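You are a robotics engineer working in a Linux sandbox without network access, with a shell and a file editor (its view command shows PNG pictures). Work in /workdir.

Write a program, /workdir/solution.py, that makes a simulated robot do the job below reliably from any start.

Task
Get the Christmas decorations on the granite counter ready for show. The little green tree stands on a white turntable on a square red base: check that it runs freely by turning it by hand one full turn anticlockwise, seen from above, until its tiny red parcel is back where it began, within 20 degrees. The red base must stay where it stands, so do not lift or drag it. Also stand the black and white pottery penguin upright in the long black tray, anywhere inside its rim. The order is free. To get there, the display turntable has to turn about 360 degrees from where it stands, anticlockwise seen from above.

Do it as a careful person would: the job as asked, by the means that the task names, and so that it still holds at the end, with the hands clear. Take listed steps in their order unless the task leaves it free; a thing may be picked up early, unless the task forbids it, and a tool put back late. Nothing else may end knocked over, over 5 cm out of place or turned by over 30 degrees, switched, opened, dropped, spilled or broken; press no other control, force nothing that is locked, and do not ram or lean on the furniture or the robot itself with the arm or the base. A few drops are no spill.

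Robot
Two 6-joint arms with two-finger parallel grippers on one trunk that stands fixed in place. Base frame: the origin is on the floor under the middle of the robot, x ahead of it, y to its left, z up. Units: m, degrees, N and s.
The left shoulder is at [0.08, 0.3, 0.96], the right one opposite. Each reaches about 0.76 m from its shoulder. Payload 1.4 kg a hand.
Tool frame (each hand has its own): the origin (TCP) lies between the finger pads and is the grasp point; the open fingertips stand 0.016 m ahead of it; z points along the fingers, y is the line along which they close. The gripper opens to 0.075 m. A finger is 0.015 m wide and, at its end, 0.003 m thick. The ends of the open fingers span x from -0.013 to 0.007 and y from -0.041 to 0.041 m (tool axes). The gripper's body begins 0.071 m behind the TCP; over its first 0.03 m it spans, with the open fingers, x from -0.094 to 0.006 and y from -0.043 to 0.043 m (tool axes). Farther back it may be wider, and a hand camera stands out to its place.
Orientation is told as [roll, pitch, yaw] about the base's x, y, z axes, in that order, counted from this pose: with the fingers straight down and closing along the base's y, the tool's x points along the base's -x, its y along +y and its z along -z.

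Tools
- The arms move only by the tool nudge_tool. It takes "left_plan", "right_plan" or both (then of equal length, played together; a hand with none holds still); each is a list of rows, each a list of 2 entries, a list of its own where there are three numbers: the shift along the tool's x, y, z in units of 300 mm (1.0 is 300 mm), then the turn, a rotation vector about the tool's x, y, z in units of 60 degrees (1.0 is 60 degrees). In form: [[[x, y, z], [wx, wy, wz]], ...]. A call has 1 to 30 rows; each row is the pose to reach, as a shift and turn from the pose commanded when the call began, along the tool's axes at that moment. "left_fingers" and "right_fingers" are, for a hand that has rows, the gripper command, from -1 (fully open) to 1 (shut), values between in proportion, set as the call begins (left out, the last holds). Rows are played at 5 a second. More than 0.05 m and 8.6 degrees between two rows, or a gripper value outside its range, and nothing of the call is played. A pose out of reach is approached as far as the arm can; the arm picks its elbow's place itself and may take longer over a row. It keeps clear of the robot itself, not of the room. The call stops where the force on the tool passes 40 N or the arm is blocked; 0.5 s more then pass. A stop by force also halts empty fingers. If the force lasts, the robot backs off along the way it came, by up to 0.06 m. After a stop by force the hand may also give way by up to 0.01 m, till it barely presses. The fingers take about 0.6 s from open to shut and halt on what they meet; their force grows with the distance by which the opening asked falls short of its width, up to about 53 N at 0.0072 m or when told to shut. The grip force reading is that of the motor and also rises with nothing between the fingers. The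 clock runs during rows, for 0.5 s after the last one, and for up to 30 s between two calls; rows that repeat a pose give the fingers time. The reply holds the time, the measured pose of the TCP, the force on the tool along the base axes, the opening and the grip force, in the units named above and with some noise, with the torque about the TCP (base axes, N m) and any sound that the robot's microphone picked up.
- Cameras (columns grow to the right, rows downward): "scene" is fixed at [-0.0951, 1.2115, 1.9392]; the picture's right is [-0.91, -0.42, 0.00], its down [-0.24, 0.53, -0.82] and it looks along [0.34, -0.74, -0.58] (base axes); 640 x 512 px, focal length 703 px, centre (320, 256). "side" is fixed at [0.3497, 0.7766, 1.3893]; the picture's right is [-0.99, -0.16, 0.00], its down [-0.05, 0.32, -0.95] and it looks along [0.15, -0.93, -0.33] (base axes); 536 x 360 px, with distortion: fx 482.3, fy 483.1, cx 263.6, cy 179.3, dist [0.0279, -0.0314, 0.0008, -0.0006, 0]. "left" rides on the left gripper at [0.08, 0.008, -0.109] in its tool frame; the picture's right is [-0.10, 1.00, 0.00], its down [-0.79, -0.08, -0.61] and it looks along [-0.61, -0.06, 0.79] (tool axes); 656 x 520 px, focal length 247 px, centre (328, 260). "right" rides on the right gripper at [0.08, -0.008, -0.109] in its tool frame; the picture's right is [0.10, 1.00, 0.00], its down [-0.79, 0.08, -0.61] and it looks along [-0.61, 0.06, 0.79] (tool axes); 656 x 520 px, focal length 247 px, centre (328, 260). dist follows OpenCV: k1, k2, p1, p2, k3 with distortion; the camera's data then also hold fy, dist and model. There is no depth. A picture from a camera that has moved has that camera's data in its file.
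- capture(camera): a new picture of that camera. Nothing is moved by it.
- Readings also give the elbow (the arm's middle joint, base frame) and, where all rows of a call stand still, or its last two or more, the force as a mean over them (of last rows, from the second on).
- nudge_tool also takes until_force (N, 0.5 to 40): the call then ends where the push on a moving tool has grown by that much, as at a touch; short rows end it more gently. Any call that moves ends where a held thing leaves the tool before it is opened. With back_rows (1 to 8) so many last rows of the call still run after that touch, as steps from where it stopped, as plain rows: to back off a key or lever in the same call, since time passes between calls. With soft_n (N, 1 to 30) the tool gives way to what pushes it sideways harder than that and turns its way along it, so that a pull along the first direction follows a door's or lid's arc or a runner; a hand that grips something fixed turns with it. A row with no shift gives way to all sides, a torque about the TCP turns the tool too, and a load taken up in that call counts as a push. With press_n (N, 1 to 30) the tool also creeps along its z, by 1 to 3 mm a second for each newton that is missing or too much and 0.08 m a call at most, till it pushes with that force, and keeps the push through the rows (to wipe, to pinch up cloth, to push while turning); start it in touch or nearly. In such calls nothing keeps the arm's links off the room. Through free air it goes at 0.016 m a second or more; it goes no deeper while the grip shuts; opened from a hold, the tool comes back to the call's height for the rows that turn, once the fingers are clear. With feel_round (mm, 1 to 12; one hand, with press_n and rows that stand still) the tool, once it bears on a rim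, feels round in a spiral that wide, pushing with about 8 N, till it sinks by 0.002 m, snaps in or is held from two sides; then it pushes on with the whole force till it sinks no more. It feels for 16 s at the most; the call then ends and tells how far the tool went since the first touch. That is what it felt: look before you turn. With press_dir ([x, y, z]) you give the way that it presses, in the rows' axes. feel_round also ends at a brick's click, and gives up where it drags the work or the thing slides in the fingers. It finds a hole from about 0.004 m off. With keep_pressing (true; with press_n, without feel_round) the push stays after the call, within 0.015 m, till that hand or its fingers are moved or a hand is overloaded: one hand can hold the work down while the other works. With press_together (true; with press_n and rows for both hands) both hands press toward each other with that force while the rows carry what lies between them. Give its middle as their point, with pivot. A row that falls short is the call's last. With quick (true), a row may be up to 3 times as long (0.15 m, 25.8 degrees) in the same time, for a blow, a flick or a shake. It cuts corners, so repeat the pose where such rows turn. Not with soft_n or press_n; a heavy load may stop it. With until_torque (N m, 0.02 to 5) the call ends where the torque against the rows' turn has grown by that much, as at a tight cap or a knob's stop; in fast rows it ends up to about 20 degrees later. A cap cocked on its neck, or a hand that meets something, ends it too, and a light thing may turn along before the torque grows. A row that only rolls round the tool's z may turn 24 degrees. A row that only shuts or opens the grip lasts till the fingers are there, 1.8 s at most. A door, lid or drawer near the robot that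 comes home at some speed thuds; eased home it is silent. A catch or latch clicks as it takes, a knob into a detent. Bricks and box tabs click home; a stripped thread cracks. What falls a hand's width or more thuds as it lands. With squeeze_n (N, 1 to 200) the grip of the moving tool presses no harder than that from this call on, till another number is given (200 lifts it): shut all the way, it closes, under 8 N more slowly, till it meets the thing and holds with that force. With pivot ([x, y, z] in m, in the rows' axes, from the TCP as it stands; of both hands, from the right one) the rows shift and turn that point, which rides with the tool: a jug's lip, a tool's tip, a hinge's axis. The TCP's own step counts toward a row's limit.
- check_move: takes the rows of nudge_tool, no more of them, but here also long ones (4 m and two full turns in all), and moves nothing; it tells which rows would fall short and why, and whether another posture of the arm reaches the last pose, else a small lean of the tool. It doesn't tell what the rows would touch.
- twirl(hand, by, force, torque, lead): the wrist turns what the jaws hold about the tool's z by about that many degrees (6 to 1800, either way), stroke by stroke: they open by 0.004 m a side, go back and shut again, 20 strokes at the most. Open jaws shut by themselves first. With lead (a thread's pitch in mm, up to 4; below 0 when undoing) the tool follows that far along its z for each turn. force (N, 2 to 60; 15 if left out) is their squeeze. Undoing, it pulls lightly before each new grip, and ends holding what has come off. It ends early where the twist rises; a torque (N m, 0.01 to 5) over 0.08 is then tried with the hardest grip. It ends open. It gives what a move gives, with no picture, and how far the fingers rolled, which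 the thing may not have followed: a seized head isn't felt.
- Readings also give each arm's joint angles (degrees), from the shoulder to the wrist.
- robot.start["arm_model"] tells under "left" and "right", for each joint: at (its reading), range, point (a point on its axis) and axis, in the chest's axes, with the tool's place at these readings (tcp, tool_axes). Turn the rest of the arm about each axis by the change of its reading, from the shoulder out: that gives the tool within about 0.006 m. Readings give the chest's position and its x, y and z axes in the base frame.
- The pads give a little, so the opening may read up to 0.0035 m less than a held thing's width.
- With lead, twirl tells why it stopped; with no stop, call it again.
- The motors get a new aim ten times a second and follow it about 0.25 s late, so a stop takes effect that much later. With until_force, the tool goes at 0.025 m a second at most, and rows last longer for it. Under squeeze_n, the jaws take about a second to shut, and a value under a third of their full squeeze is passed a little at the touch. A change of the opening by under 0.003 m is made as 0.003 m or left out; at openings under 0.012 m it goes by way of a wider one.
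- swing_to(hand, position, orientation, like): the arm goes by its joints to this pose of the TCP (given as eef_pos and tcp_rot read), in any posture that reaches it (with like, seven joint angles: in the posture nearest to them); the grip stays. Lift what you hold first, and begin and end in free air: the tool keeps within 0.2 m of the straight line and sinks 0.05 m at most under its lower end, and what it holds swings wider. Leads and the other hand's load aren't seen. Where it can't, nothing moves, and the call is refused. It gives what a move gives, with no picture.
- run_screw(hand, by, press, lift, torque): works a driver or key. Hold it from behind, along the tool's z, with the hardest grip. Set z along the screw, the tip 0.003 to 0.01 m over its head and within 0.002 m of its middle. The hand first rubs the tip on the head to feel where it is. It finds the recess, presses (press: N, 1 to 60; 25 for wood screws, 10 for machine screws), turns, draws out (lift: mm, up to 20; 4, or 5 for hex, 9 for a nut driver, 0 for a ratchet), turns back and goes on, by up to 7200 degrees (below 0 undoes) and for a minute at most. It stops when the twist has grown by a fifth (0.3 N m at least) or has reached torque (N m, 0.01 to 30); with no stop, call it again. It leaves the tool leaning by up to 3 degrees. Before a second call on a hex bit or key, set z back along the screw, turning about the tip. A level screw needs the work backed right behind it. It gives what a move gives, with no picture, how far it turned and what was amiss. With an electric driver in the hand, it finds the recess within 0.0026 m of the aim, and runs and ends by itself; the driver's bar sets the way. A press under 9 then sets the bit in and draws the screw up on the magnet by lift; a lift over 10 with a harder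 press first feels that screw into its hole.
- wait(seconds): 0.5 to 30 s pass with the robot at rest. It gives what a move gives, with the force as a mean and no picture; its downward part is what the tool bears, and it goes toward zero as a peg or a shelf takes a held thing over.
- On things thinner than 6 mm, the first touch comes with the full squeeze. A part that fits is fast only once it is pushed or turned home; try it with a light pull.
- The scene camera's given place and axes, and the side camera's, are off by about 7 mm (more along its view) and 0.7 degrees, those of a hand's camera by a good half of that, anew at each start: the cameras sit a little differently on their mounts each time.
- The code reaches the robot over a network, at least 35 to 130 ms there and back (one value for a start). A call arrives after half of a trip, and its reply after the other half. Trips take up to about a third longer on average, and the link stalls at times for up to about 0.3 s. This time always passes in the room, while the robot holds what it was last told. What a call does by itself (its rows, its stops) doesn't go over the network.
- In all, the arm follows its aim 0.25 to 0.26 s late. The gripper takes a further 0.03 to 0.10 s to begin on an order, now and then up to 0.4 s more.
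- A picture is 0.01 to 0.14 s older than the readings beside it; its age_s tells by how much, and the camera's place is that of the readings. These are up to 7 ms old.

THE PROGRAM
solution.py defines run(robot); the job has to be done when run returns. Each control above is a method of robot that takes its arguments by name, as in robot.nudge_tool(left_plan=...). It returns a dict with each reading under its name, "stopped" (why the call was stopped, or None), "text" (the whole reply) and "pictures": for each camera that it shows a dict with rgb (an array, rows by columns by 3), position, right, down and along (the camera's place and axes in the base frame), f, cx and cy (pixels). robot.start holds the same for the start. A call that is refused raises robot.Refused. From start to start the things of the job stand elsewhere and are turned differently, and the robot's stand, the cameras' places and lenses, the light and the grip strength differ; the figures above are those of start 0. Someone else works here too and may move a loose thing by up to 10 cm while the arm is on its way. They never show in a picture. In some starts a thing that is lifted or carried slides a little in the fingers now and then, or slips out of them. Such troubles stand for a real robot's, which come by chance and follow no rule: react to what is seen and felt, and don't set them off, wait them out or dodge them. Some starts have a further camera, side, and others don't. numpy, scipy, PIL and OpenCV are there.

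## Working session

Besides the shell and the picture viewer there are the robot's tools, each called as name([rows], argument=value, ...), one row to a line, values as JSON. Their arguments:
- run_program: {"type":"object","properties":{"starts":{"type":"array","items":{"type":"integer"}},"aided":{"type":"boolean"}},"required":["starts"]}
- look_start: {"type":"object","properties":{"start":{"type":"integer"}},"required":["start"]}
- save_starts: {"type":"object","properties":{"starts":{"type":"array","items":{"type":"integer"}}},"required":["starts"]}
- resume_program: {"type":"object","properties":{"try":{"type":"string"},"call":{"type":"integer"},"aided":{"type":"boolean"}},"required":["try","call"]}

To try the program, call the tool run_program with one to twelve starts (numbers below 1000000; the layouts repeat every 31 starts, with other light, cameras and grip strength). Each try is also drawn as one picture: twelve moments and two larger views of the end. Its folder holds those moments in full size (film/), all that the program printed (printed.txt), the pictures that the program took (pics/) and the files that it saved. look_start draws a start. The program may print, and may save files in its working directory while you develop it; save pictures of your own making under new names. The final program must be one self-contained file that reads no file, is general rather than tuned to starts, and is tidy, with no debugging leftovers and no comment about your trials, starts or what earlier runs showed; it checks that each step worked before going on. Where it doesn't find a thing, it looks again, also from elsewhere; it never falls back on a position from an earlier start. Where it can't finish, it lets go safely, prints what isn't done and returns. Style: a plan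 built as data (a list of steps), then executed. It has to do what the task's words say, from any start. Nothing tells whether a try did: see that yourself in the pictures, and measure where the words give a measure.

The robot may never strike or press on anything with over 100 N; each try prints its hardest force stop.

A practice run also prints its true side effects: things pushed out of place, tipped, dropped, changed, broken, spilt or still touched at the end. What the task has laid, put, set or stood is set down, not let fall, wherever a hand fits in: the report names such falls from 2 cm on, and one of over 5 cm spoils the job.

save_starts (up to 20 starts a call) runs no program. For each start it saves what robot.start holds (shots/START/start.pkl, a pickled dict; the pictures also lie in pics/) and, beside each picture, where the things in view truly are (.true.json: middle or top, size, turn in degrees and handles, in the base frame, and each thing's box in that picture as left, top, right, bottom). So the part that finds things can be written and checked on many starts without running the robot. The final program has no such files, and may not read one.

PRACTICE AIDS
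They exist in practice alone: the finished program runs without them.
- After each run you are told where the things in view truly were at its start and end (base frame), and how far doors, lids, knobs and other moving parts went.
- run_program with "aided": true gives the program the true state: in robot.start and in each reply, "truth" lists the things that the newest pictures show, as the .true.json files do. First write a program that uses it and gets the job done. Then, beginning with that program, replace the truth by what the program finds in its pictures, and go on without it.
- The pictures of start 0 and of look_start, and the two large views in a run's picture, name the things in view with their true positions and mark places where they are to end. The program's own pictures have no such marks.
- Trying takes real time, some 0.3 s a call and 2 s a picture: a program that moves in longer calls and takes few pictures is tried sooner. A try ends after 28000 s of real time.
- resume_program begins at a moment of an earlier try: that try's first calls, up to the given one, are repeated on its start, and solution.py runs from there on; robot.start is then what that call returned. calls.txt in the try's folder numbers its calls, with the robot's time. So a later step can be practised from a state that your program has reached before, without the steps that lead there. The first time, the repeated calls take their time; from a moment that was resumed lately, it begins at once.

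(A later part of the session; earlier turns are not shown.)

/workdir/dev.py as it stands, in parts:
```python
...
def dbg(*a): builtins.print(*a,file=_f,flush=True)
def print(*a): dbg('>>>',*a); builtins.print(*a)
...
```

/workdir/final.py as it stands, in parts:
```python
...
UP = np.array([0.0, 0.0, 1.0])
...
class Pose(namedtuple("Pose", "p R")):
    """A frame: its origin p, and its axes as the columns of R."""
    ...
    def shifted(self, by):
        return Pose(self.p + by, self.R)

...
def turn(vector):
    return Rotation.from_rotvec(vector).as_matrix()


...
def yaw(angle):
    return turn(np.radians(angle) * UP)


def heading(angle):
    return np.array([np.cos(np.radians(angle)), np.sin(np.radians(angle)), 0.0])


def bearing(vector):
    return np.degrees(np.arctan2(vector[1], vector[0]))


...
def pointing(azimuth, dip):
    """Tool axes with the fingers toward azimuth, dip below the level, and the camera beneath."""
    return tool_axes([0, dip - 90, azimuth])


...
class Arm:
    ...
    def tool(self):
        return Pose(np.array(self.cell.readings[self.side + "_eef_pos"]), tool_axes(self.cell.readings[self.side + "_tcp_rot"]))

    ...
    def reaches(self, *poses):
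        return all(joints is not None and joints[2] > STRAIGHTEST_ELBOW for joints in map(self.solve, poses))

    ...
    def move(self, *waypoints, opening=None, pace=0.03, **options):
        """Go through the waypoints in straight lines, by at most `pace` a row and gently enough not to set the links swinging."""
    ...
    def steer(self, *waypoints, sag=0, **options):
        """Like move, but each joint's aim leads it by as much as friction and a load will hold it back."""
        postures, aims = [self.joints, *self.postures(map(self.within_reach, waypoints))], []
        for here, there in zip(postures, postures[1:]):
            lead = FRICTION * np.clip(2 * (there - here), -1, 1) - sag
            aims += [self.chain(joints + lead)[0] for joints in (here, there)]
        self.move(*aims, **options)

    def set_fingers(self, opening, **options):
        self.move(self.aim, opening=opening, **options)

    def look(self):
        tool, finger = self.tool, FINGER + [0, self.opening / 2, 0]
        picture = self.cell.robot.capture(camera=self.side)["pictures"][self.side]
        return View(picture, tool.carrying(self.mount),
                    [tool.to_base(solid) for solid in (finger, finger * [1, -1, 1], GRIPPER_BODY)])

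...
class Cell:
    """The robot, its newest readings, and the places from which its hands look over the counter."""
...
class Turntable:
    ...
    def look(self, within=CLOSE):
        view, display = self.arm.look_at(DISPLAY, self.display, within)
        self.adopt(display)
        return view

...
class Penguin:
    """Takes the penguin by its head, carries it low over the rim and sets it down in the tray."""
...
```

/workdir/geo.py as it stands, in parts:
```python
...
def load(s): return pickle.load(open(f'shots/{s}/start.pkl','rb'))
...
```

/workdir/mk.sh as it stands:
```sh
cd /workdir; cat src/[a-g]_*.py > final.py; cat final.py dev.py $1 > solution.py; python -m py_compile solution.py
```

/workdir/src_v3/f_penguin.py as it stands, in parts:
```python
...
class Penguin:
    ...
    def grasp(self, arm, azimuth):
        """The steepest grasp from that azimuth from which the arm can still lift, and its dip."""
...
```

View /workdir/pics/p2.png

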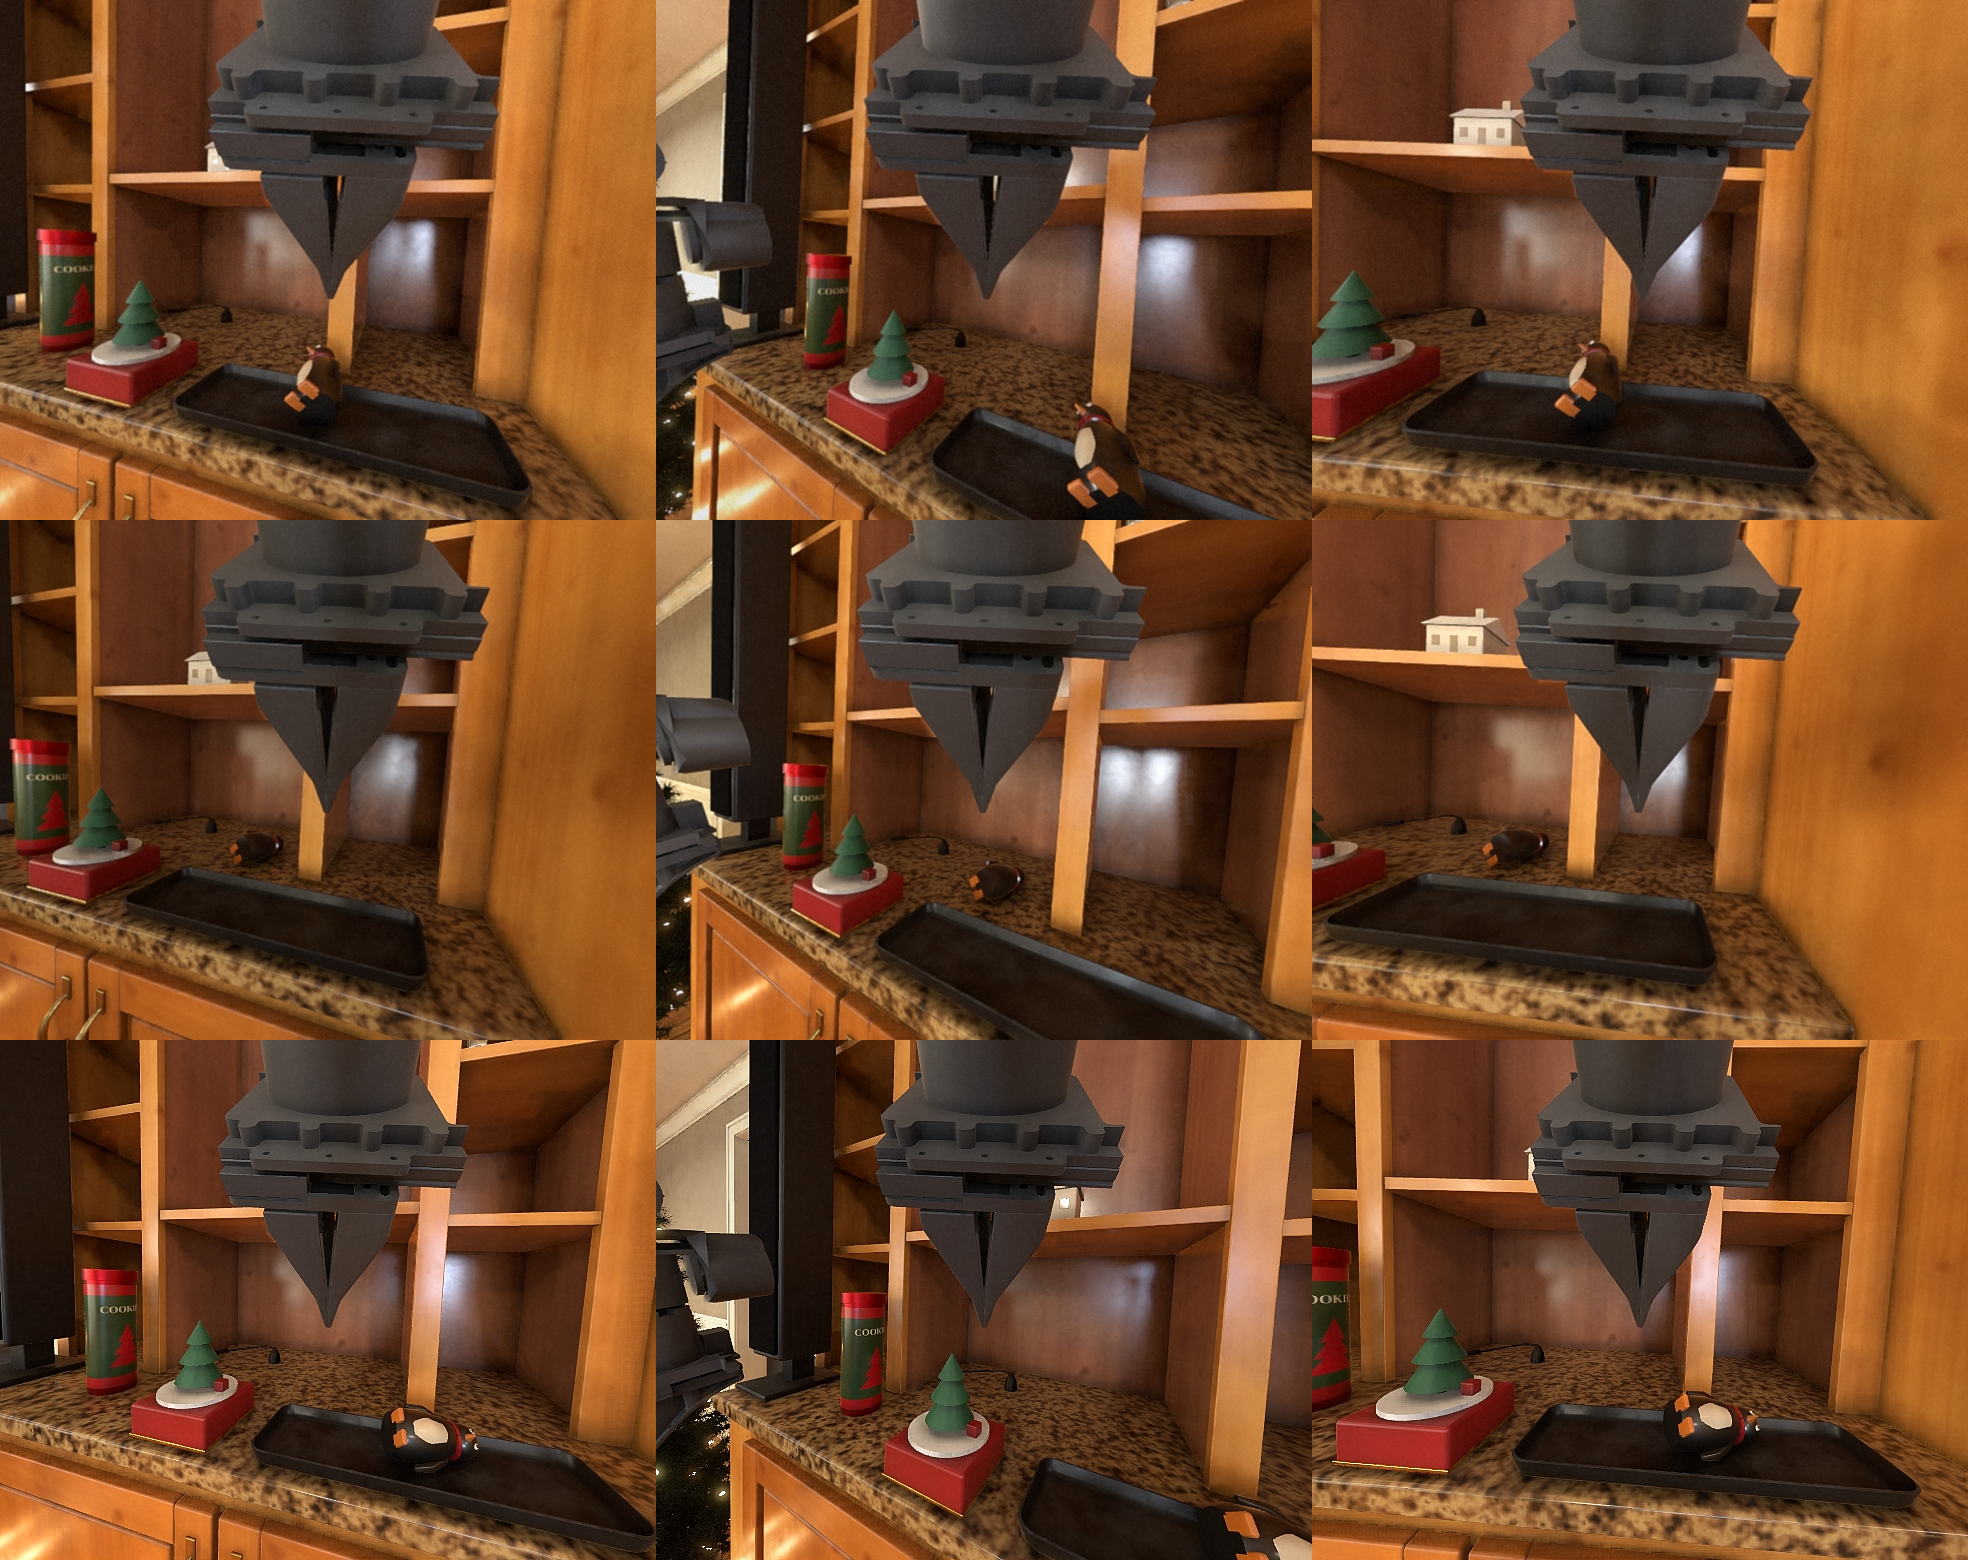

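```bash
cd /workdir && python - <<'E'
import pickle
L=pickle.load(open('runs/040_start234/log.pkl','rb'))
r=L[-1][2]
for t in r['truth']:
    if 'penguin' in t['name'] or 'tray' in t['name']: print(t)
st=pickle.load(open('runs/040_start234/start.pkl','rb'))
print(st['arm_model']['right']['range'], st['arm_model']['right']['at'])
import numpy as np
print(np.round(st['arm_model']['right']['point'],3),st['arm_model']['right']['tcp'])
E
cat > r7.py <<'E'
import pickle,sys
exec(open('final.py').read())
np.set_printoptions(precision=3,suppress=True,linewidth=200)
class R: start=pickle.load(open('runs/040_start234/start.pkl','rb'))
cell=Cell(R); a=cell.right
for roll in(0,90,-90,180):
  for az in(0,45,90):
    out=[]
    for dip in(30,45,60,70,80,90):
        Rr=pointing(az,dip)@yaw(roll); best=0
        for d in np.arange(0.44,0.76,0.01):
            if a.reaches(Pose(np.array([0.08+d,-0.3,0.965]),Rr)): best=d
        out.append(best)
    print(roll,az,np.array(out))
E
python r7.py; cat > x11.py <<'E'


def _tilt_test(self):
    arm=self.arm
    def show(tag):
        v=arm.look(); T=_TRUTH['pottery penguin']; dbg('TEST',tag,'dip',round(np.degrees(np.arcsin(-arm.tool.R[2,2]))),'w',arm.opening,'g',self.cell.readings[arm.side+'_grasp_force'],T['centre'],T.get('tilt'))
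    base=arm.aim.shifted(0.02*UP); az=self.grasp.azimuth
    for sq in (30,18,10,6):
        arm.move(base,pace=0.012); arm.set_fingers(self.SHUT,squeeze_n=sq); show(f'sq {sq} level')
        for d in (20,40,-10):
            arm.move(Pose(base.p,turn(np.radians(d)*heading(az+90))@base.R),pace=0.015); show(f'sq {sq} +{d}')
Penguin.tilt_test=_tilt_test
_plan=make_plan
def make_plan(cell):
    j=_plan(cell)[1]; p=j.steps[0].__self__
    return [j._replace(steps=j.steps[:6]+[p.tilt_test],back_off=lambda:None,tries=1)]
E
sh mk.sh x11.py
```

```text
{'name': 'pottery penguin', 'centre': [0.585, -0.109, 0.977], 'size': [0.082, 0.067, 0.121], 'yaw': -88.0, 'tilt': 81, 'foot_top_z': [0.915, 1.038]}
{'name': 'black tray', 'top': [0.55, -0.137, 0.938], 'size': [0.386, 0.106], 'yaw': -90.0}
{'name': 'long black tray', 'centre': [0.55, -0.137, 0.945], 'size': [0.4, 0.12, 0.022], 'yaw': -90.0, 'tilt': 0, 'foot_top_z': [0.934, 0.956]}
[[-148.0, 173.0], [-88.0, 118.0], [0.0, 0.0], [2.0, 175.0], [-88.0, 88.0], [2.0, 178.0], [-118.0, 118.0]] [0.25, 7.92, 0.0, 118.43, 53.66, 89.56, -0.27]
[[ 0.06  -0.3   -0.041]
 [ 0.08  -0.3    0.   ]
 [ 0.08  -0.3    0.   ]
 [ 0.116 -0.3    0.262]
 [ 0.349 -0.299  0.165]
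 [ 0.389 -0.298  0.091]
 [ 0.349 -0.298  0.055]] [0.3052, -0.2978, -0.0757]
0 0 [0.67 0.6  0.53 0.48 0.44 0.  ]
0 45 [0.61 0.55 0.5  0.47 0.44 0.  ]
0 90 [0 0 0 0 0 0]
90 0 [0.7  0.64 0.58 0.53 0.48 0.  ]
90 45 [0.59 0.55 0.5  0.47 0.44 0.  ]
90 90 [0 0 0 0 0 0]
-90 0 [0.7  0.64 0.58 0.53 0.48 0.  ]
-90 45 [0 0 0 0 0 0]
-90 90 [0 0 0 0 0 0]
180 0 [0 0 0 0 0 0]
180 45 [0 0 0 0 0 0]
180 90 [0 0 0 0 0 0]
```

run_program(starts=[240], aided=true)

```text
start 240: the program ran to its end; ended at 65 s after 24 calls; force stops 0; side effects: penguin figurine is still touched; picture: runs/041_start240/film.png
truly, at the start (base frame, m): display turntable middle [0.55, 0.122, 1.014], turned to 0.0 degrees (shut 0.0, open 360.0); pottery penguin middle [0.688, -0.072, 0.994], turned 92.0 degrees; black tray top [0.55, -0.192, 0.938], turned -90.0 degrees; long black tray middle [0.55, -0.192, 0.945], turned -90.0 degrees; turning display switch middle [0.545, 0.186, 0.958], slid to 0.0 (shut 0.0, open 0.01); turning tree display middle [0.55, 0.123, 0.959], turned -90.0 degrees; tall cookie tin middle [0.6, 0.368, 1.048], turned -90.0 degrees; left stocking holder middle [0.245, -0.69, 0.893], turned -90.0 degrees; cookie tin lid middle [0.6, 0.368, 1.155], turned -90.0 degrees; near cupboard right door middle [0.493, -0.27, 0.509], turned to 0.0 degrees (shut 0.0, open 88.0); near cupboard left door middle [0.493, 0.248, 0.509], turned to 0.0 degrees (shut 0.0, open 88.0)
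truly, at the end (base frame, m): display turntable middle [0.55, 0.122, 1.014], turned to 0.0 degrees (shut 0.0, open 360.0); pottery penguin middle [0.537, -0.121, 1.07], turned 94.0 degrees; black tray top [0.55, -0.192, 0.938], turned -90.0 degrees; long black tray middle [0.55, -0.192, 0.945], turned -90.0 degrees; turning display switch middle [0.545, 0.186, 0.958], slid to 0.0 (shut 0.0, open 0.01); turning tree display middle [0.55, 0.123, 0.959], turned -90.0 degrees; ceramic cottage middle [0.75, -0.003, 1.354], turned -90.0 degrees; tall cookie tin middle [0.6, 0.368, 1.048], turned -90.0 degrees; cookie tin lid middle [0.6, 0.368, 1.155], turned -90.0 degrees; near cupboard left door middle [0.493, 0.248, 0.509], turned to 0.0 degrees (shut 0.0, open 88.0); candle snuffer middle [0.85, 0.182, 0.956], turned -90.0 degrees
truly, parts that move: display turntable turns from 0 (shut) to 360 (open) degrees: 0 at the start, 0 to 0 on the way, 0 at the end; turning display switch slides from 0 (shut) to 10 (open) mm: 0 at the start, 0 to 0 on the way, 0 at the end; near cupboard right door turns from 0 (shut) to 88 (open) degrees: 0 at the start, 0 to 0 on the way, 0 at the end; near cupboard left door turns from 0 (shut) to 88 (open) degrees: 0 at the start, 0 to 0 on the way, 0 at the end
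 tilt test: the right arm can't reach where it has to go.
Not done: stand the penguin in the tray.
```

```bash
cd /workdir && grep "TEST\|>>>" runs/041_start240/out.txt
```

```text
TEST sq 30 level dip 23 w 0.041 g 26.1 [0.548, -0.119, 1.048] 0
TEST sq 30 +20 dip 41 w 0.041 g 26.8 [0.537, -0.121, 1.07] 18
>>>  tilt test: the right arm can't reach where it has to go.
>>> Not done: stand the penguin in the tray.
```

```bash
cd /workdir && cat runs/040_start234/calls.txt | cut -c1-200 | sed -n 12,22p; cat > x12.py <<'E'


import re,glob
def resumed(robot):
    d=open('/workdir/resume_from.txt').read().split()[0]; t=robot.start['t']
    class R: start=pickle.load(open(f"/workdir/runs/{d}/start.pkl",'rb'))
    cell=Cell(R); cell.robot=robot; cell.readings=robot.start; pickle.dump(R.start,open('start.pkl','wb'))
    for a in (cell.left,cell.right):
        a.aim=a.tool
        ls=[m for m in (re.match(r'#\d+ t=(\S+) \S* %s at .* lag \[(.*?)\] \[(.*?)\].*'%a.side[0],l) for l in open(f'/workdir/runs/{d}/out.txt')) if m and float(m[1])<=t+.01]
        if ls and 'stopped' not in ls[-1][0]:
            m=ls[-1]; a.aim=Pose(a.tool.p-np.array(m[2].split(),float)/1000,turn(-np.radians(np.array(m[3].split(),float)))@a.tool.R)
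        if a.tool.p[2]>1.02: cell.raised.add(a)
    return cell
E
cat > x13.py <<'E'
def _run(robot):
    cell=resumed(robot); arm=list(cell.raised)[0]; sq=float(open('/workdir/resume_from.txt').read().split()[1])
    tool=arm.tool
    arm.set_fingers(arm.opening-0.0036*sq/26-0.0003,squeeze_n=sq)
    az=bearing(tool.R[:,2]); goal=tool.shifted(-(tool.p[0]-0.555)/np.cos(np.radians(az))*heading(az))
    try: arm.steer(goal,sag=Penguin.SAG,pace=0.022)
    except Trouble as t: print(t)
    robot.wait(seconds=3); arm.look(); print(arm.opening,_TRUTH.get('pottery penguin'))
E
cat x12.py x13.py > xx.py; sh mk.sh xx.py; echo "040_start234 12" > resume_from.txt
```

```text
12 44.6 s nudge_tool
13 44.8 s capture
14 47.3 s nudge_tool
15 47.4 s capture
16 50.8 s nudge_tool
17 50.8 s capture
18 54.9 s nudge_tool
19 56.9 s nudge_tool
20 60.5 s nudge_tool
21 65.0 s nudge_tool
22 67.2 s nudge_tool
```

resume_program(try="040_start234", call=16, aided=true)

```text
start 234: the program ran to its end; ended at 60 s after 4 calls; force stops 0; side effects: pottery penguin was let fall 3 cm into its place; picture: runs/042_start234/film.png
truly, at the start (base frame, m): display turntable middle [0.55, 0.177, 1.014], turned to 0.0 degrees (shut 0.0, open 360.0); pottery penguin middle [0.648, -0.118, 0.994], turned -120.0 degrees; black tray top [0.55, -0.137, 0.938], turned -90.0 degrees; turning display switch middle [0.545, 0.241, 0.958], slid to 0.0 (shut 0.0, open 0.01); turning tree display middle [0.55, 0.178, 0.959], turned -90.0 degrees; long black tray middle [0.55, -0.137, 0.945], turned -90.0 degrees; large pine cone middle [0.395, -0.585, 1.011], turned -90.0 degrees; tall cookie tin middle [0.6, 0.423, 1.048], turned -90.0 degrees; left christmas stocking middle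 [0.212, -0.538, 0.558], its own corners [[0.249, -0.442, 0.457], [0.196, -0.58, 0.342], [0.167, -0.652, 0.735], [0.212, -0.538, 0.821]], 20% lying open; cookie tin lid middle [0.6, 0.423, 1.155], turned -90.0 degrees; near cupboard left door middle [0.493, 0.398, 0.509], turned to 0.0 degrees (shut 0.0, open 88.0)
truly, at the end (base frame, m): display turntable middle [0.55, 0.177, 1.014], turned to 0.0 degrees (shut 0.0, open 360.0); pottery penguin middle [0.55, -0.133, 0.998], turned -105.0 degrees; black tray top [0.55, -0.137, 0.938], turned -90.0 degrees; long black tray middle [0.55, -0.137, 0.945], turned -90.0 degrees; turning display switch middle [0.545, 0.241, 0.958], slid to 0.0 (shut 0.0, open 0.01); turning tree display middle [0.55, 0.178, 0.959], turned -90.0 degrees; tall cookie tin middle [0.6, 0.423, 1.048], turned -90.0 degrees; ceramic cottage middle [0.75, 0.147, 1.354], turned -90.0 degrees; cookie tin lid middle [0.6, 0.423, 1.155], turned -90.0 degrees; near cupboard left door middle [0.493, 0.398, 0.509], turned to 0.0 degrees (shut 0.0, open 88.0)
truly, parts that move: display turntable turns from 0 (shut) to 360 (open) degrees: 0 at the start, 0 to 0 on the way, 0 at the end; turning display switch slides from 0 (shut) to 10 (open) mm: 0 at the start, 0 to 0 on the way, 0 at the end; near cupboard left door turns from 0 (shut) to 88 (open) degrees: 0 at the start, 0 to 0 on the way, 0 at the end
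the right arm fell short (stopped in row 14 (right hand): the held thing left the tool; the commanded pose is now the measured one)
0.0423 {'name': 'pottery penguin', 'centre': [0.55, -0.133, 0.998], 'size': [0.082, 0.067, 0.121], 'yaw': -105.0, 'tilt': 0, 'foot_top_z': [0.938, 1.059]}
```

```bash
cd /workdir && echo "040_start234 30" > resume_from.txt; sed -n 62,68p runs/038_start228/calls.txt; sed -n 63,69p runs/035_start67/calls.txt
```

```text
62 153.0 s capture
63 156.7 s nudge_tool
64 156.8 s capture
65 161.3 s nudge_tool
66 163.3 s nudge_tool
67 166.9 s nudge_tool
68 171.5 s nudge_tool
63 172.7 s nudge_tool
64 172.8 s capture
65 176.6 s nudge_tool
66 176.7 s capture
67 183.8 s nudge_tool
68 187.3 s nudge_tool
69 189.3 s nudge_tool
```

resume_program(try="040_start234", call=16, aided=true)

```text
start 234: the program ran to its end; ended at 60 s after 4 calls; force stops 0; side effects: penguin figurine tipped; penguin figurine was dropped, not set down; pottery penguin was let fall 4 cm into its place; picture: runs/043_start234/film.png
truly, at the start (base frame, m): display turntable middle [0.55, 0.177, 1.014], turned to 0.0 degrees (shut 0.0, open 360.0); pottery penguin middle [0.648, -0.118, 0.994], turned -120.0 degrees; black tray top [0.55, -0.137, 0.938], turned -90.0 degrees; turning display switch middle [0.545, 0.241, 0.958], slid to 0.0 (shut 0.0, open 0.01); turning tree display middle [0.55, 0.178, 0.959], turned -90.0 degrees; long black tray middle [0.55, -0.137, 0.945], turned -90.0 degrees; large pine cone middle [0.395, -0.585, 1.011], turned -90.0 degrees; tall cookie tin middle [0.6, 0.423, 1.048], turned -90.0 degrees; left christmas stocking middle [0.212, -0.538, 0.558], its own corners [[0.249, -0.442, 0.457], [0.196, -0.58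, 0.342], [0.167, -0.652, 0.735], [0.212, -0.538, 0.821]], 20% lying open; cookie tin lid middle [0.6, 0.423, 1.155], turned -90.0 degrees; near cupboard left door middle [0.493, 0.398, 0.509], turned to 0.0 degrees (shut 0.0, open 88.0)
truly, at the end (base frame, m): display turntable middle [0.55, 0.177, 1.014], turned to 0.0 degrees (shut 0.0, open 360.0); pottery penguin middle [0.585, -0.106, 0.977], turned -90.0 degrees; black tray top [0.55, -0.137, 0.938], turned -90.0 degrees; long black tray middle [0.55, -0.137, 0.945], turned -90.0 degrees; turning display switch middle [0.545, 0.241, 0.958], slid to 0.0 (shut 0.0, open 0.01); turning tree display middle [0.55, 0.178, 0.959], turned -90.0 degrees; tall cookie tin middle [0.6, 0.423, 1.048], turned -90.0 degrees; cookie tin lid middle [0.6, 0.423, 1.155], turned -90.0 degrees; ceramic cottage middle [0.75, 0.147, 1.354], turned -90.0 degrees; near cupboard left door middle [0.493, 0.398, 0.509], turned to 0.0 degrees (shut 0.0, open 88.0)
truly, parts that move: display turntable turns from 0 (shut) to 360 (open) degrees: 0 at the start, 0 to 0 on the way, 0 at the end; turning display switch slides from 0 (shut) to 10 (open) mm: 0 at the start, 0 to 0 on the way, 0 at the end; near cupboard left door turns from 0 (shut) to 88 (open) degrees: 0 at the start, 0 to 0 on the way, 0 at the end
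the right arm fell short (stopped in row 14 (right hand): the held thing left the tool; the commanded pose is now the measured one)
0.0399 {'name': 'pottery penguin', 'centre': [0.585, -0.106, 0.977], 'size': [0.082, 0.067, 0.121], 'yaw': -90.0, 'tilt': 81, 'foot_top_z': [0.915, 1.038]}
```

```bash
cd /workdir && echo "040_start234 55" > resume_from.txt
```

```text
(no output)
```

resume_program(try="040_start234", call=16, aided=true)

```text
start 234: the program ran to its end; ended at 60 s after 4 calls; force stops 0; side effects: penguin figurine tipped; penguin figurine was dropped, not set down; pottery penguin was let fall 5 cm into its place; picture: runs/044_start234/film.png
truly, at the start (base frame, m): display turntable middle [0.55, 0.177, 1.014], turned to 0.0 degrees (shut 0.0, open 360.0); pottery penguin middle [0.648, -0.118, 0.994], turned -120.0 degrees; black tray top [0.55, -0.137, 0.938], turned -90.0 degrees; turning display switch middle [0.545, 0.241, 0.958], slid to 0.0 (shut 0.0, open 0.01); turning tree display middle [0.55, 0.178, 0.959], turned -90.0 degrees; long black tray middle [0.55, -0.137, 0.945], turned -90.0 degrees; large pine cone middle [0.395, -0.585, 1.011], turned -90.0 degrees; tall cookie tin middle [0.6, 0.423, 1.048], turned -90.0 degrees; left christmas stocking middle [0.212, -0.538, 0.558], its own corners [[0.249, -0.442, 0.457], [0.196, -0.58, 0.342], [0.167, -0.652, 0.735], [0.212, -0.538, 0.821]], 20% lying open; cookie tin lid middle [0.6, 0.423, 1.155], turned -90.0 degrees; near cupboard left door middle [0.493, 0.398, 0.509], turned to 0.0 degrees (shut 0.0, open 88.0)
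truly, at the end (base frame, m): display turntable middle [0.55, 0.177, 1.014], turned to 0.0 degrees (shut 0.0, open 360.0); pottery penguin middle [0.63, -0.121, 0.979], turned -68.0 degrees; black tray top [0.55, -0.137, 0.938], turned -90.0 degrees; long black tray middle [0.55, -0.137, 0.945], turned -90.0 degrees; turning display switch middle [0.545, 0.241, 0.958], slid to 0.0 (shut 0.0, open 0.01); turning tree display middle [0.55, 0.178, 0.959], turned -90.0 degrees; tall cookie tin middle [0.6, 0.423, 1.048], turned -90.0 degrees; cookie tin lid middle [0.6, 0.423, 1.155], turned -90.0 degrees; ceramic cottage middle [0.75, 0.147, 1.354], turned -90.0 degrees; near cupboard left door middle [0.493, 0.398, 0.509], turned to 0.0 degrees (shut 0.0, open 88.0)
truly, parts that move: display turntable turns from 0 (shut) to 360 (open) degrees: 0 at the start, 0 to 0 on the way, 0 at the end; turning display switch slides from 0 (shut) to 10 (open) mm: 0 at the start, 0 to 0 on the way, 0 at the end; near cupboard left door turns from 0 (shut) to 88 (open) degrees: 0 at the start, 0 to 0 on the way, 0 at the end
the right arm fell short (stopped in row 14 (right hand): the held thing left the tool; the commanded pose is now the measured one)
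0.0366 {'name': 'pottery penguin', 'centre': [0.63, -0.121, 0.979], 'size': [0.082, 0.067, 0.121], 'yaw': -68.0, 'tilt': 124, 'foot_top_z': [0.906, 1.051]}
```

```bash
cd /workdir && echo "038_start228 12" > resume_from.txt
```

```text
(no output)
```

resume_program(try="038_start228", call=63, aided=true)

```text
start 228: the program ran to its end; ended at 167 s after 4 calls; force stops 0; side effects: penguin figurine tipped; penguin figurine was dropped, not set down; pottery penguin was let fall 5 cm into its place; picture: runs/045_start228/film.png
truly, at the start (base frame, m): display turntable middle [0.55, 0.069, 1.014], turned to 0.0 degrees (shut 0.0, open 360.0); pottery penguin middle [0.673, -0.154, 0.994], turned -163.0 degrees; black tray top [0.55, -0.245, 0.938], turned -90.0 degrees; long black tray middle [0.55, -0.245, 0.945], turned -90.0 degrees; turning display switch middle [0.545, 0.133, 0.958], slid to 0.0 (shut 0.0, open 0.01); tall cookie tin middle [0.6, 0.315, 1.048], turned -90.0 degrees; turning tree display middle [0.55, 0.07, 0.959], turned -90.0 degrees; cookie tin lid middle [0.6, 0.315, 1.155], turned -90.0 degrees; near cupboard right door middle [0.493, -0.27, 0.509], turned to 0.0 degrees (shut 0.0, open 88.0); near cupboard left door middle [0.493, 0.248, 0.509], turned to 0.0 degrees (shut 0.0, open 88.0)
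truly, at the end (base frame, m): display turntable middle [0.551, 0.069, 1.014], turned to 360.6 degrees (shut 0.0, open 360.0); pottery penguin middle [0.586, -0.193, 0.977], turned -113.0 degrees; black tray top [0.55, -0.245, 0.938], turned -90.0 degrees; long black tray middle [0.55, -0.245, 0.945], turned -90.0 degrees; turning tree display middle [0.55, 0.07, 0.959], turned -90.0 degrees; turning display switch middle [0.545, 0.133, 0.958], slid to 0.0 (shut 0.0, open 0.01); tall cookie tin middle [0.6, 0.315, 1.048], turned -90.0 degrees; cookie tin lid middle [0.6, 0.315, 1.155], turned -90.0 degrees; ceramic cottage middle [0.75, -0.003, 1.354], turned -90.0 degrees
truly, parts that move: display turntable turns from 0 (shut) to 360 (open) degrees: 0 at the start, 0 to 360.6 on the way, 360.6 at the end; turning display switch slides from 0 (shut) to 10 (open) mm: 0 at the start, 0 to 0 on the way, 0 at the end; near cupboard right door turns from 0 (shut) to 88 (open) degrees: 0 at the start, 0 to 0 on the way, 0 at the end; near cupboard left door turns from 0 (shut) to 88 (open) degrees: 0 at the start, 0 to 0 on the way, 0 at the end
the right arm fell short (stopped in row 16 (right hand): the held thing left the tool; the commanded pose is now the measured one)
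0.0392 {'name': 'pottery penguin', 'centre': [0.586, -0.193, 0.977], 'size': [0.082, 0.067, 0.121], 'yaw': -113.0, 'tilt': 81, 'foot_top_z': [0.924, 1.03]}
```

```bash
cd /workdir; ls; cat mk.sh; wc -l src/*; cat src/a_geometry.py src/b_things.py
```

```text
__pycache__
c1.py
c2.py
c3.py
c4.py
c5.py
c6.py
c7.py
c8.py
c9.py
crops.py
dev.py
dims.py
dr.py
ds.py
e1.py
e2.py
e3.py
final.py
fing.py
geo.py
gs.py
j1.py
j2.py
kin.py
lg.sh
m1.py
mk.sh
mont.py
off.py
p1.py
p2.py
p3.pkl
p3.py
p4.py
p5.py
p6.py
pc.py
pd.py
pics
pmodel.pkl
post.py
pviews.pkl
pviews2.pkl
r1.py
r2.py
r3.py
r4.py
r5.py
r6.py
r7.py
resume_from.txt
runs
shots
solution.py
sposes.pkl
src
src_v1
src_v2
src_v3
src_v4
src_v5
src_v6
src_v7
src_v8
st.py
start0
summ.py
sviews.pkl
t1.py
t2.py
t3.py
t4.py
t5.py
t6.py
t7.py
t8.py
t9.py
td.py
v1.py
v10.py
v11.py
v12.py
v13.py
v14.py
v15.py
v16.py
v2.py
v3.py
v4.py
v5.py
v6.py
v7.py
v8.py
v9.pkl
v9.py
vis.py
w1.py
w2.py
w3.pkl
w3.py
w4.py
x1.py
x10.py
x11.py
x12.py
x13.py
x2.py
x3.py
x5.py
x6.py
x7.py
x8.py
x9.py
xlib.py
xx.py
zoom.py
cd /workdir; cat src/[a-g]_*.py > final.py; cat final.py dev.py $1 > solution.py; python -m py_compile solution.py
  117 src/a_geometry.py
  104 src/b_things.py
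  264 src/c_vision.py
  179 src/d_arm.py
  114 src/e_turn.py
  252 src/f_penguin.py
   39 src/g_plan.py
 1069 total
"""Turn the little tree's turntable once round and stand the penguin in the tray.

The arm's own readings are only good to a few centimetres, so every contact is guided by the
camera on the same hand: the outline of each thing's shape is fitted to its picture.
Lengths are in metres and angles in degrees.
"""
from collections import namedtuple
from itertools import takewhile

import cv2
import numpy as np
from scipy.ndimage import map_coordinates
from scipy.optimize import least_squares
from scipy.spatial.transform import Rotation


class Trouble(Exception):
    """A step did not have the result that it should have."""


# ---------------------------------------------------------------- geometry

UP = np.array([0.0, 0.0, 1.0])
FINGERS_DOWN = np.diag([-1.0, 1.0, -1.0])
PER_DEGREE = 0.005      # the shift that counts as much as a turn by one degree


class Pose(namedtuple("Pose", "p R")):
    """A frame: its origin p, and its axes as the columns of R."""

    def to_base(self, points):
        return self.p + np.asarray(points) @ self.R.T

    def to_local(self, points):
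        return (np.asarray(points) - self.p) @ self.R

    def shifted(self, by):
        return Pose(self.p + by, self.R)

    def toward(self, other, share):
        return Pose(self.p + share * (other.p - self.p), turn(share * turn_between(self.R, other.R)) @ self.R)

    def distance(self, other):
        return max(np.linalg.norm(other.p - self.p), PER_DEGREE * np.degrees(np.linalg.norm(turn_between(self.R, other.R))))

    def carrying(self, inner):
        """The pose of something whose pose in this frame is `inner`."""
        return Pose(self.to_base(inner.p), self.R @ inner.R)

    def inverse(self):
        return Pose(-self.p @ self.R, self.R.T)

    def squared(self):
        """The frame, turned about its own z axis to face the way that the robot does."""
        return Pose(self.p, self.R @ yaw(-bearing(self.R[:, 0])))


def turn(vector):
    return Rotation.from_rotvec(vector).as_matrix()


def turn_between(first, second):
    return Rotation.from_matrix(second @ first.T).as_rotvec()


def yaw(angle):
    return turn(np.radians(angle) * UP)


def heading(angle):
    return np.array([np.cos(np.radians(angle)), np.sin(np.radians(angle)), 0.0])


def bearing(vector):
    return np.degrees(np.arctan2(vector[1], vector[0]))


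def wrap(angle):
    return (angle + 180) % 360 - 180


def normalised(vectors):
    return vectors / (np.linalg.norm(vectors, axis=-1, keepdims=True) + 1e-12)


def tool_axes(angles):
    return Rotation.from_euler("xyz", angles, degrees=True).as_matrix() @ FINGERS_DOWN


def pointing(azimuth, dip):
    """Tool axes with the fingers toward azimuth, dip below the level, and the camera beneath."""
    return tool_axes([0, dip - 90, azimuth])


def lathe(profile, corners=36):
    spokes = np.array([heading(a) for a in np.arange(corners) * 360 / corners])
    return np.vstack([radius * spokes + height * UP for radius, height in profile])


def rounded_plate(half_x, half_y, radius, height):
    corners = lathe([(radius, height)], 16) @ yaw(11.25).T
    return corners + np.sign(corners) * [half_x - radius, half_y - radius, 0]


def ball(radius, height):
    angles = np.radians(np.linspace(-90, 90, 17))
    return lathe(zip(radius * np.cos(angles), height + radius * np.sin(angles)), 24)


def grid(xs, ys, zs):
    return np.array([[x, y, z] for x in xs for y in ys for z in zs], float)


def both_sides(points):
    return np.vstack([points, np.asarray(points) * [1, -1, 1]])


# ---------------------------------------------------------------- what the things look like

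# parts:  convex pieces, each with the colour in which its outline shows; on one axis, later ones hide earlier ones
# probes: points that must (True) or must not (False) have a colour; those of a round thing
#         are given with x along the line of sight
# anchor: a point that has the first probes' colour, and the pixel stride of the search for it
# repeat: the turn about its axis after which the thing's outline is the same again
# blocks: boxes, by two opposite corners, that the hand has to keep out of
Thing = namedtuple("Thing", "name parts probes anchor stride round repeat blocks")

COUNTER_HEIGHT = 0.934
COUNTER_TOP = grid(np.linspace(0.58, 0.8, 16), np.linspace(-0.3, 0.5, 60), [COUNTER_HEIGHT])

DISC_TOP = 0.0578
DISC = lathe([(0.055, 0.052), (0.055, DISC_TOP)], 48)
CONES = [(0.0328, 0.0696, 0.125), (0.026, 0.0997, 0.1435), (0.0173, 0.1276, 0.160)]  # radius, foot, tip
TREE = [lathe([(radius, foot), (0, tip)], 48) for radius, foot, tip in CONES]
RED_BASE = np.vstack([rounded_plate(0.0594, 0.0594, 0.003, 0.0082), rounded_plate(0.0594, 0.0594, 0.003, 0.047),
                      rounded_plate(0.0585, 0.0585, 0.0021, 0.0491), rounded_plate(0.0565, 0.0565, 0.0005, 0.05)])
DISPLAY = Thing(
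    "tree display",
    parts=[(RED_BASE, "red"), (DISC, "white")] + [(cone, "green") for cone in TREE],
    probes=[(both_sides([[0, 0.021, 0.076], [0, 0.008, 0.085], [0, 0.015, 0.105], [0, 0.008, 0.133]]), "green", True),
            (both_sides([[0, 0.042, 0.085], [0, 0.034, 0.11], [0, 0.023, 0.14], [0, 0.004, 0.175]]), "green", False),
            (grid([-0.058], [-0.04, 0, 0.04], [0.015, 0.035]), "red", True),
            (grid([-0.046], [-0.012, 0, 0.012], [DISC_TOP]), "red", False),
            (grid([-0.046], [-0.012, 0, 0.012], [DISC_TOP]), "green", False)],
    anchor=[0, 0, 0.09], stride=4, round=True, repeat=90,
    blocks=[([-half, -half, 0], [half, half, top]) for half, top in ((0.072, 0.08), (0.042, 0.12), (0.028, 0.17))])

# The parcels' corners, in the turntable's frame with the red one on its x axis.
PARCELS = {"red": grid([0.0315, 0.045], [-0.006, 0.006], [DISC_TOP, 0.0695]),
           "gold": grid([-0.028, -0.018], [0.030, 0.040], [DISC_TOP, 0.0665])}

# The penguin faces along its x axis.
HEAD_RADIUS = 0.0202
HEAD = np.array([0, 0, 0.1008])
BEAK_TIP = np.array([0.033, 0, 0.0995])
BEAK = np.vstack([grid([0.02], [-0.004, 0.004], [0.0955, 0.1035]), BEAK_TIP])
BODY = lathe([(0.0225, 0), (0.0278, 0.008), (0.0295, 0.02), (0.0303, 0.04), (0.0278, 0.055), (0.0254, 0.068), (0.0189, 0.083)])
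BELLY = both_sides([[0.0252, 0.0102, 0.0626], [0.0276, 0.015, 0.0387], [0.0293, 0.0079, 0.0204],
                    [0.0279, 0.003, 0.0656], [0.0338, 0.003, 0.0403], [0.0305, 0.003, 0.0193]])
WING = np.vstack([lathe([(1, 0)], 8) * size + middle for size, middle in (
    ([0.0027, 0.002, 0], [0, 0.0258, 0.0735]), ([0.0033, 0.0013, 0], [0, 0.038, 0.0512]),
    ([0.0027, 0.0029, 0], [0, 0.0365, 0.028]))])
FOOT = grid([0.018, 0.036], [0.004, 0.02], [0, 0.008])
SCARF = lathe([(0.0224, 0.081), (0.0224, 0.0881), (0.017, 0.0881)], 24).reshape(3, 24, 3)[:, :4].reshape(-1, 3)
PENGUIN = Thing(
    "penguin",
    parts=[(BODY, "glossy"), (ball(HEAD_RADIUS, HEAD[2]), "glossy"), (WING, "glossy"), (WING * [1, -1, 1], "glossy"),
           (BELLY, "white"), (BEAK, None), (FOOT, None), (FOOT * [1, -1, 1], None)]
    + [(SCARF @ yaw(angle).T, "red") for angle in range(0, 360, 45)],
    probes=[(both_sides([[-0.021, 0.004, 0.0835], [-0.017, 0.012, 0.0835], [-0.011, 0.017, 0.0835],
                         [-0.006, 0.0195, 0.0845]]), "red", True),
            (both_sides([[0, 0.025, 0.0845], [0, 0.028, 0.0845]]), "red", False),
            (both_sides([[-0.022, 0.01, 0.071], [-0.016, 0.006, 0.098]]), "red", False),
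            (both_sides([[0, 0.012, 0.1], [0, 0.007, 0.112]]), "pied", True),
            (grid([0], [-0.018, 0, 0.018], [0.02, 0.035, 0.05]), "pied", True),
            (both_sides([[0, 0.004, 0.131], [0, 0.021, 0.12], [0, 0.028, 0.1], [0, 0.035, 0.085],
                         [0, 0.046, 0.06], [0, 0.04, 0.015]]), "pied", False)],
    anchor=[-0.021, 0, 0.0835], stride=2, round=True, repeat=360, blocks=[])

TRAY_FLOOR, TRAY_RIM = 0.004, 0.022
TRAY_INSIDE = np.array([0.193, 0.053])
TRAY = Thing(
    "tray",
    parts=[(np.vstack([rounded_plate(0.194, 0.055, 0.014, 0.001), rounded_plate(0.2, 0.06, 0.02, 0.02),
                       rounded_plate(0.2, 0.06, 0.02, TRAY_RIM)]), "black")],
    probes=[(grid(np.linspace(-0.15, 0.15, 5), [-0.025, 0.025], [0.011]), "black", True),
            (grid(np.linspace(-0.18, 0.18, 7), [-0.05, 0.05], [0.011]), "black", True),
            (grid([-0.185, 0.185], [-0.04, 0, 0.04], [0.011]), "black", True),
            (grid(np.linspace(-0.18, 0.18, 9), [-0.09], [0.011]), "black", False),
            (grid(np.linspace(-0.18, 0.18, 9), [0.09], [0.011]), "black", False),
            (grid([-0.23, 0.23], [-0.04, 0, 0.04], [0.011]), "black", False)],
    anchor=[0, 0, 0.011], stride=7, round=False, repeat=180,
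    blocks=[([-1, -1, -1], [1, 1, 0]), ([-0.2, -0.06, 0], [0.2, 0.06, TRAY_FLOOR]),
            ([-0.208, -0.068, 0], [0.208, -0.045, TRAY_RIM]), ([-0.208, 0.045, 0], [0.208, 0.068, TRAY_RIM]),
            ([-0.208, -0.068, 0], [-0.185, 0.068, TRAY_RIM]), ([0.185, -0.068, 0], [0.208, 0.068, TRAY_RIM])])

# The front of an upright that divides the shelves behind the tray; its x axis points into them.
POST_SIDE = 0.0235
POST = Thing(
    "shelves' post",
    parts=[(grid([0], [-POST_SIDE, POST_SIDE], [0, 0.32]), "wood")],
    probes=[(grid([0], [-0.016, 0, 0.016], [0.008, 0.02, 0.04, 0.08, 0.14, 0.2]), "wood", True),
            (grid([0], [-0.034], [0.015, 0.05, 0.09, 0.14, 0.2]), "wood", False),
            (grid([0], [0.034], [0.015, 0.05, 0.09, 0.14, 0.2]), "wood", False),
            (grid([0], [-0.016, 0, 0.016], [-0.008, -0.02]), "wood", False)],
    anchor=[0, 0, 0.04], stride=4, round=False, repeat=360, blocks=[([-0.008, -POST_SIDE, 0], [0.3, POST_SIDE, 0.4])])

# A finger's outline as its hand's camera sees it, in the tool frame with the gripper shut.
FINGER_EDGE = np.array([[-0.0399, 0, -0.0348], [-0.0177, 0, 0.0001], [-0.0049, 0, 0.0144], [0.0053, 0, 0.0142],
                        [0.0069, 0.0021, 0.0133], [0.0084, 0.0061, -0.0159], [0.0089, 0.0202, -0.0508]])
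FINGER = np.vstack([FINGER_EDGE, grid([-0.06, 0.011], [0, 0.028], [-0.062])])
GRIPPER_BODY = grid([-0.094, 0.012], [-0.045, 0.045], [-0.058, -0.14])
PAD = np.array([-0.003, 0, 0.001])      # the middle of the finger pads
PAD_CORNER = FINGER_EDGE[3]             # their foremost corner on the camera's side

# The hand as balls, each a middle and a radius: one finger of the shut gripper, then body, wrist and camera.
FINGER_BALLS = np.array([[0, 0, 0.012, 0.004], [0, 0, -0.002, 0.005], [0, 0, -0.016, 0.007],
                         [-0.008, 0, -0.033, 0.013], [-0.015, 0, -0.051, 0.02], [-0.015, 0, -0.062, 0.02]])
BODY_BALLS = np.array([[-0.04, 0, -0.09, 0.048], [-0.03, 0, -0.16, 0.05], [-0.03, 0, -0.23, 0.05], [0.085, 0, -0.115, 0.02]])
```

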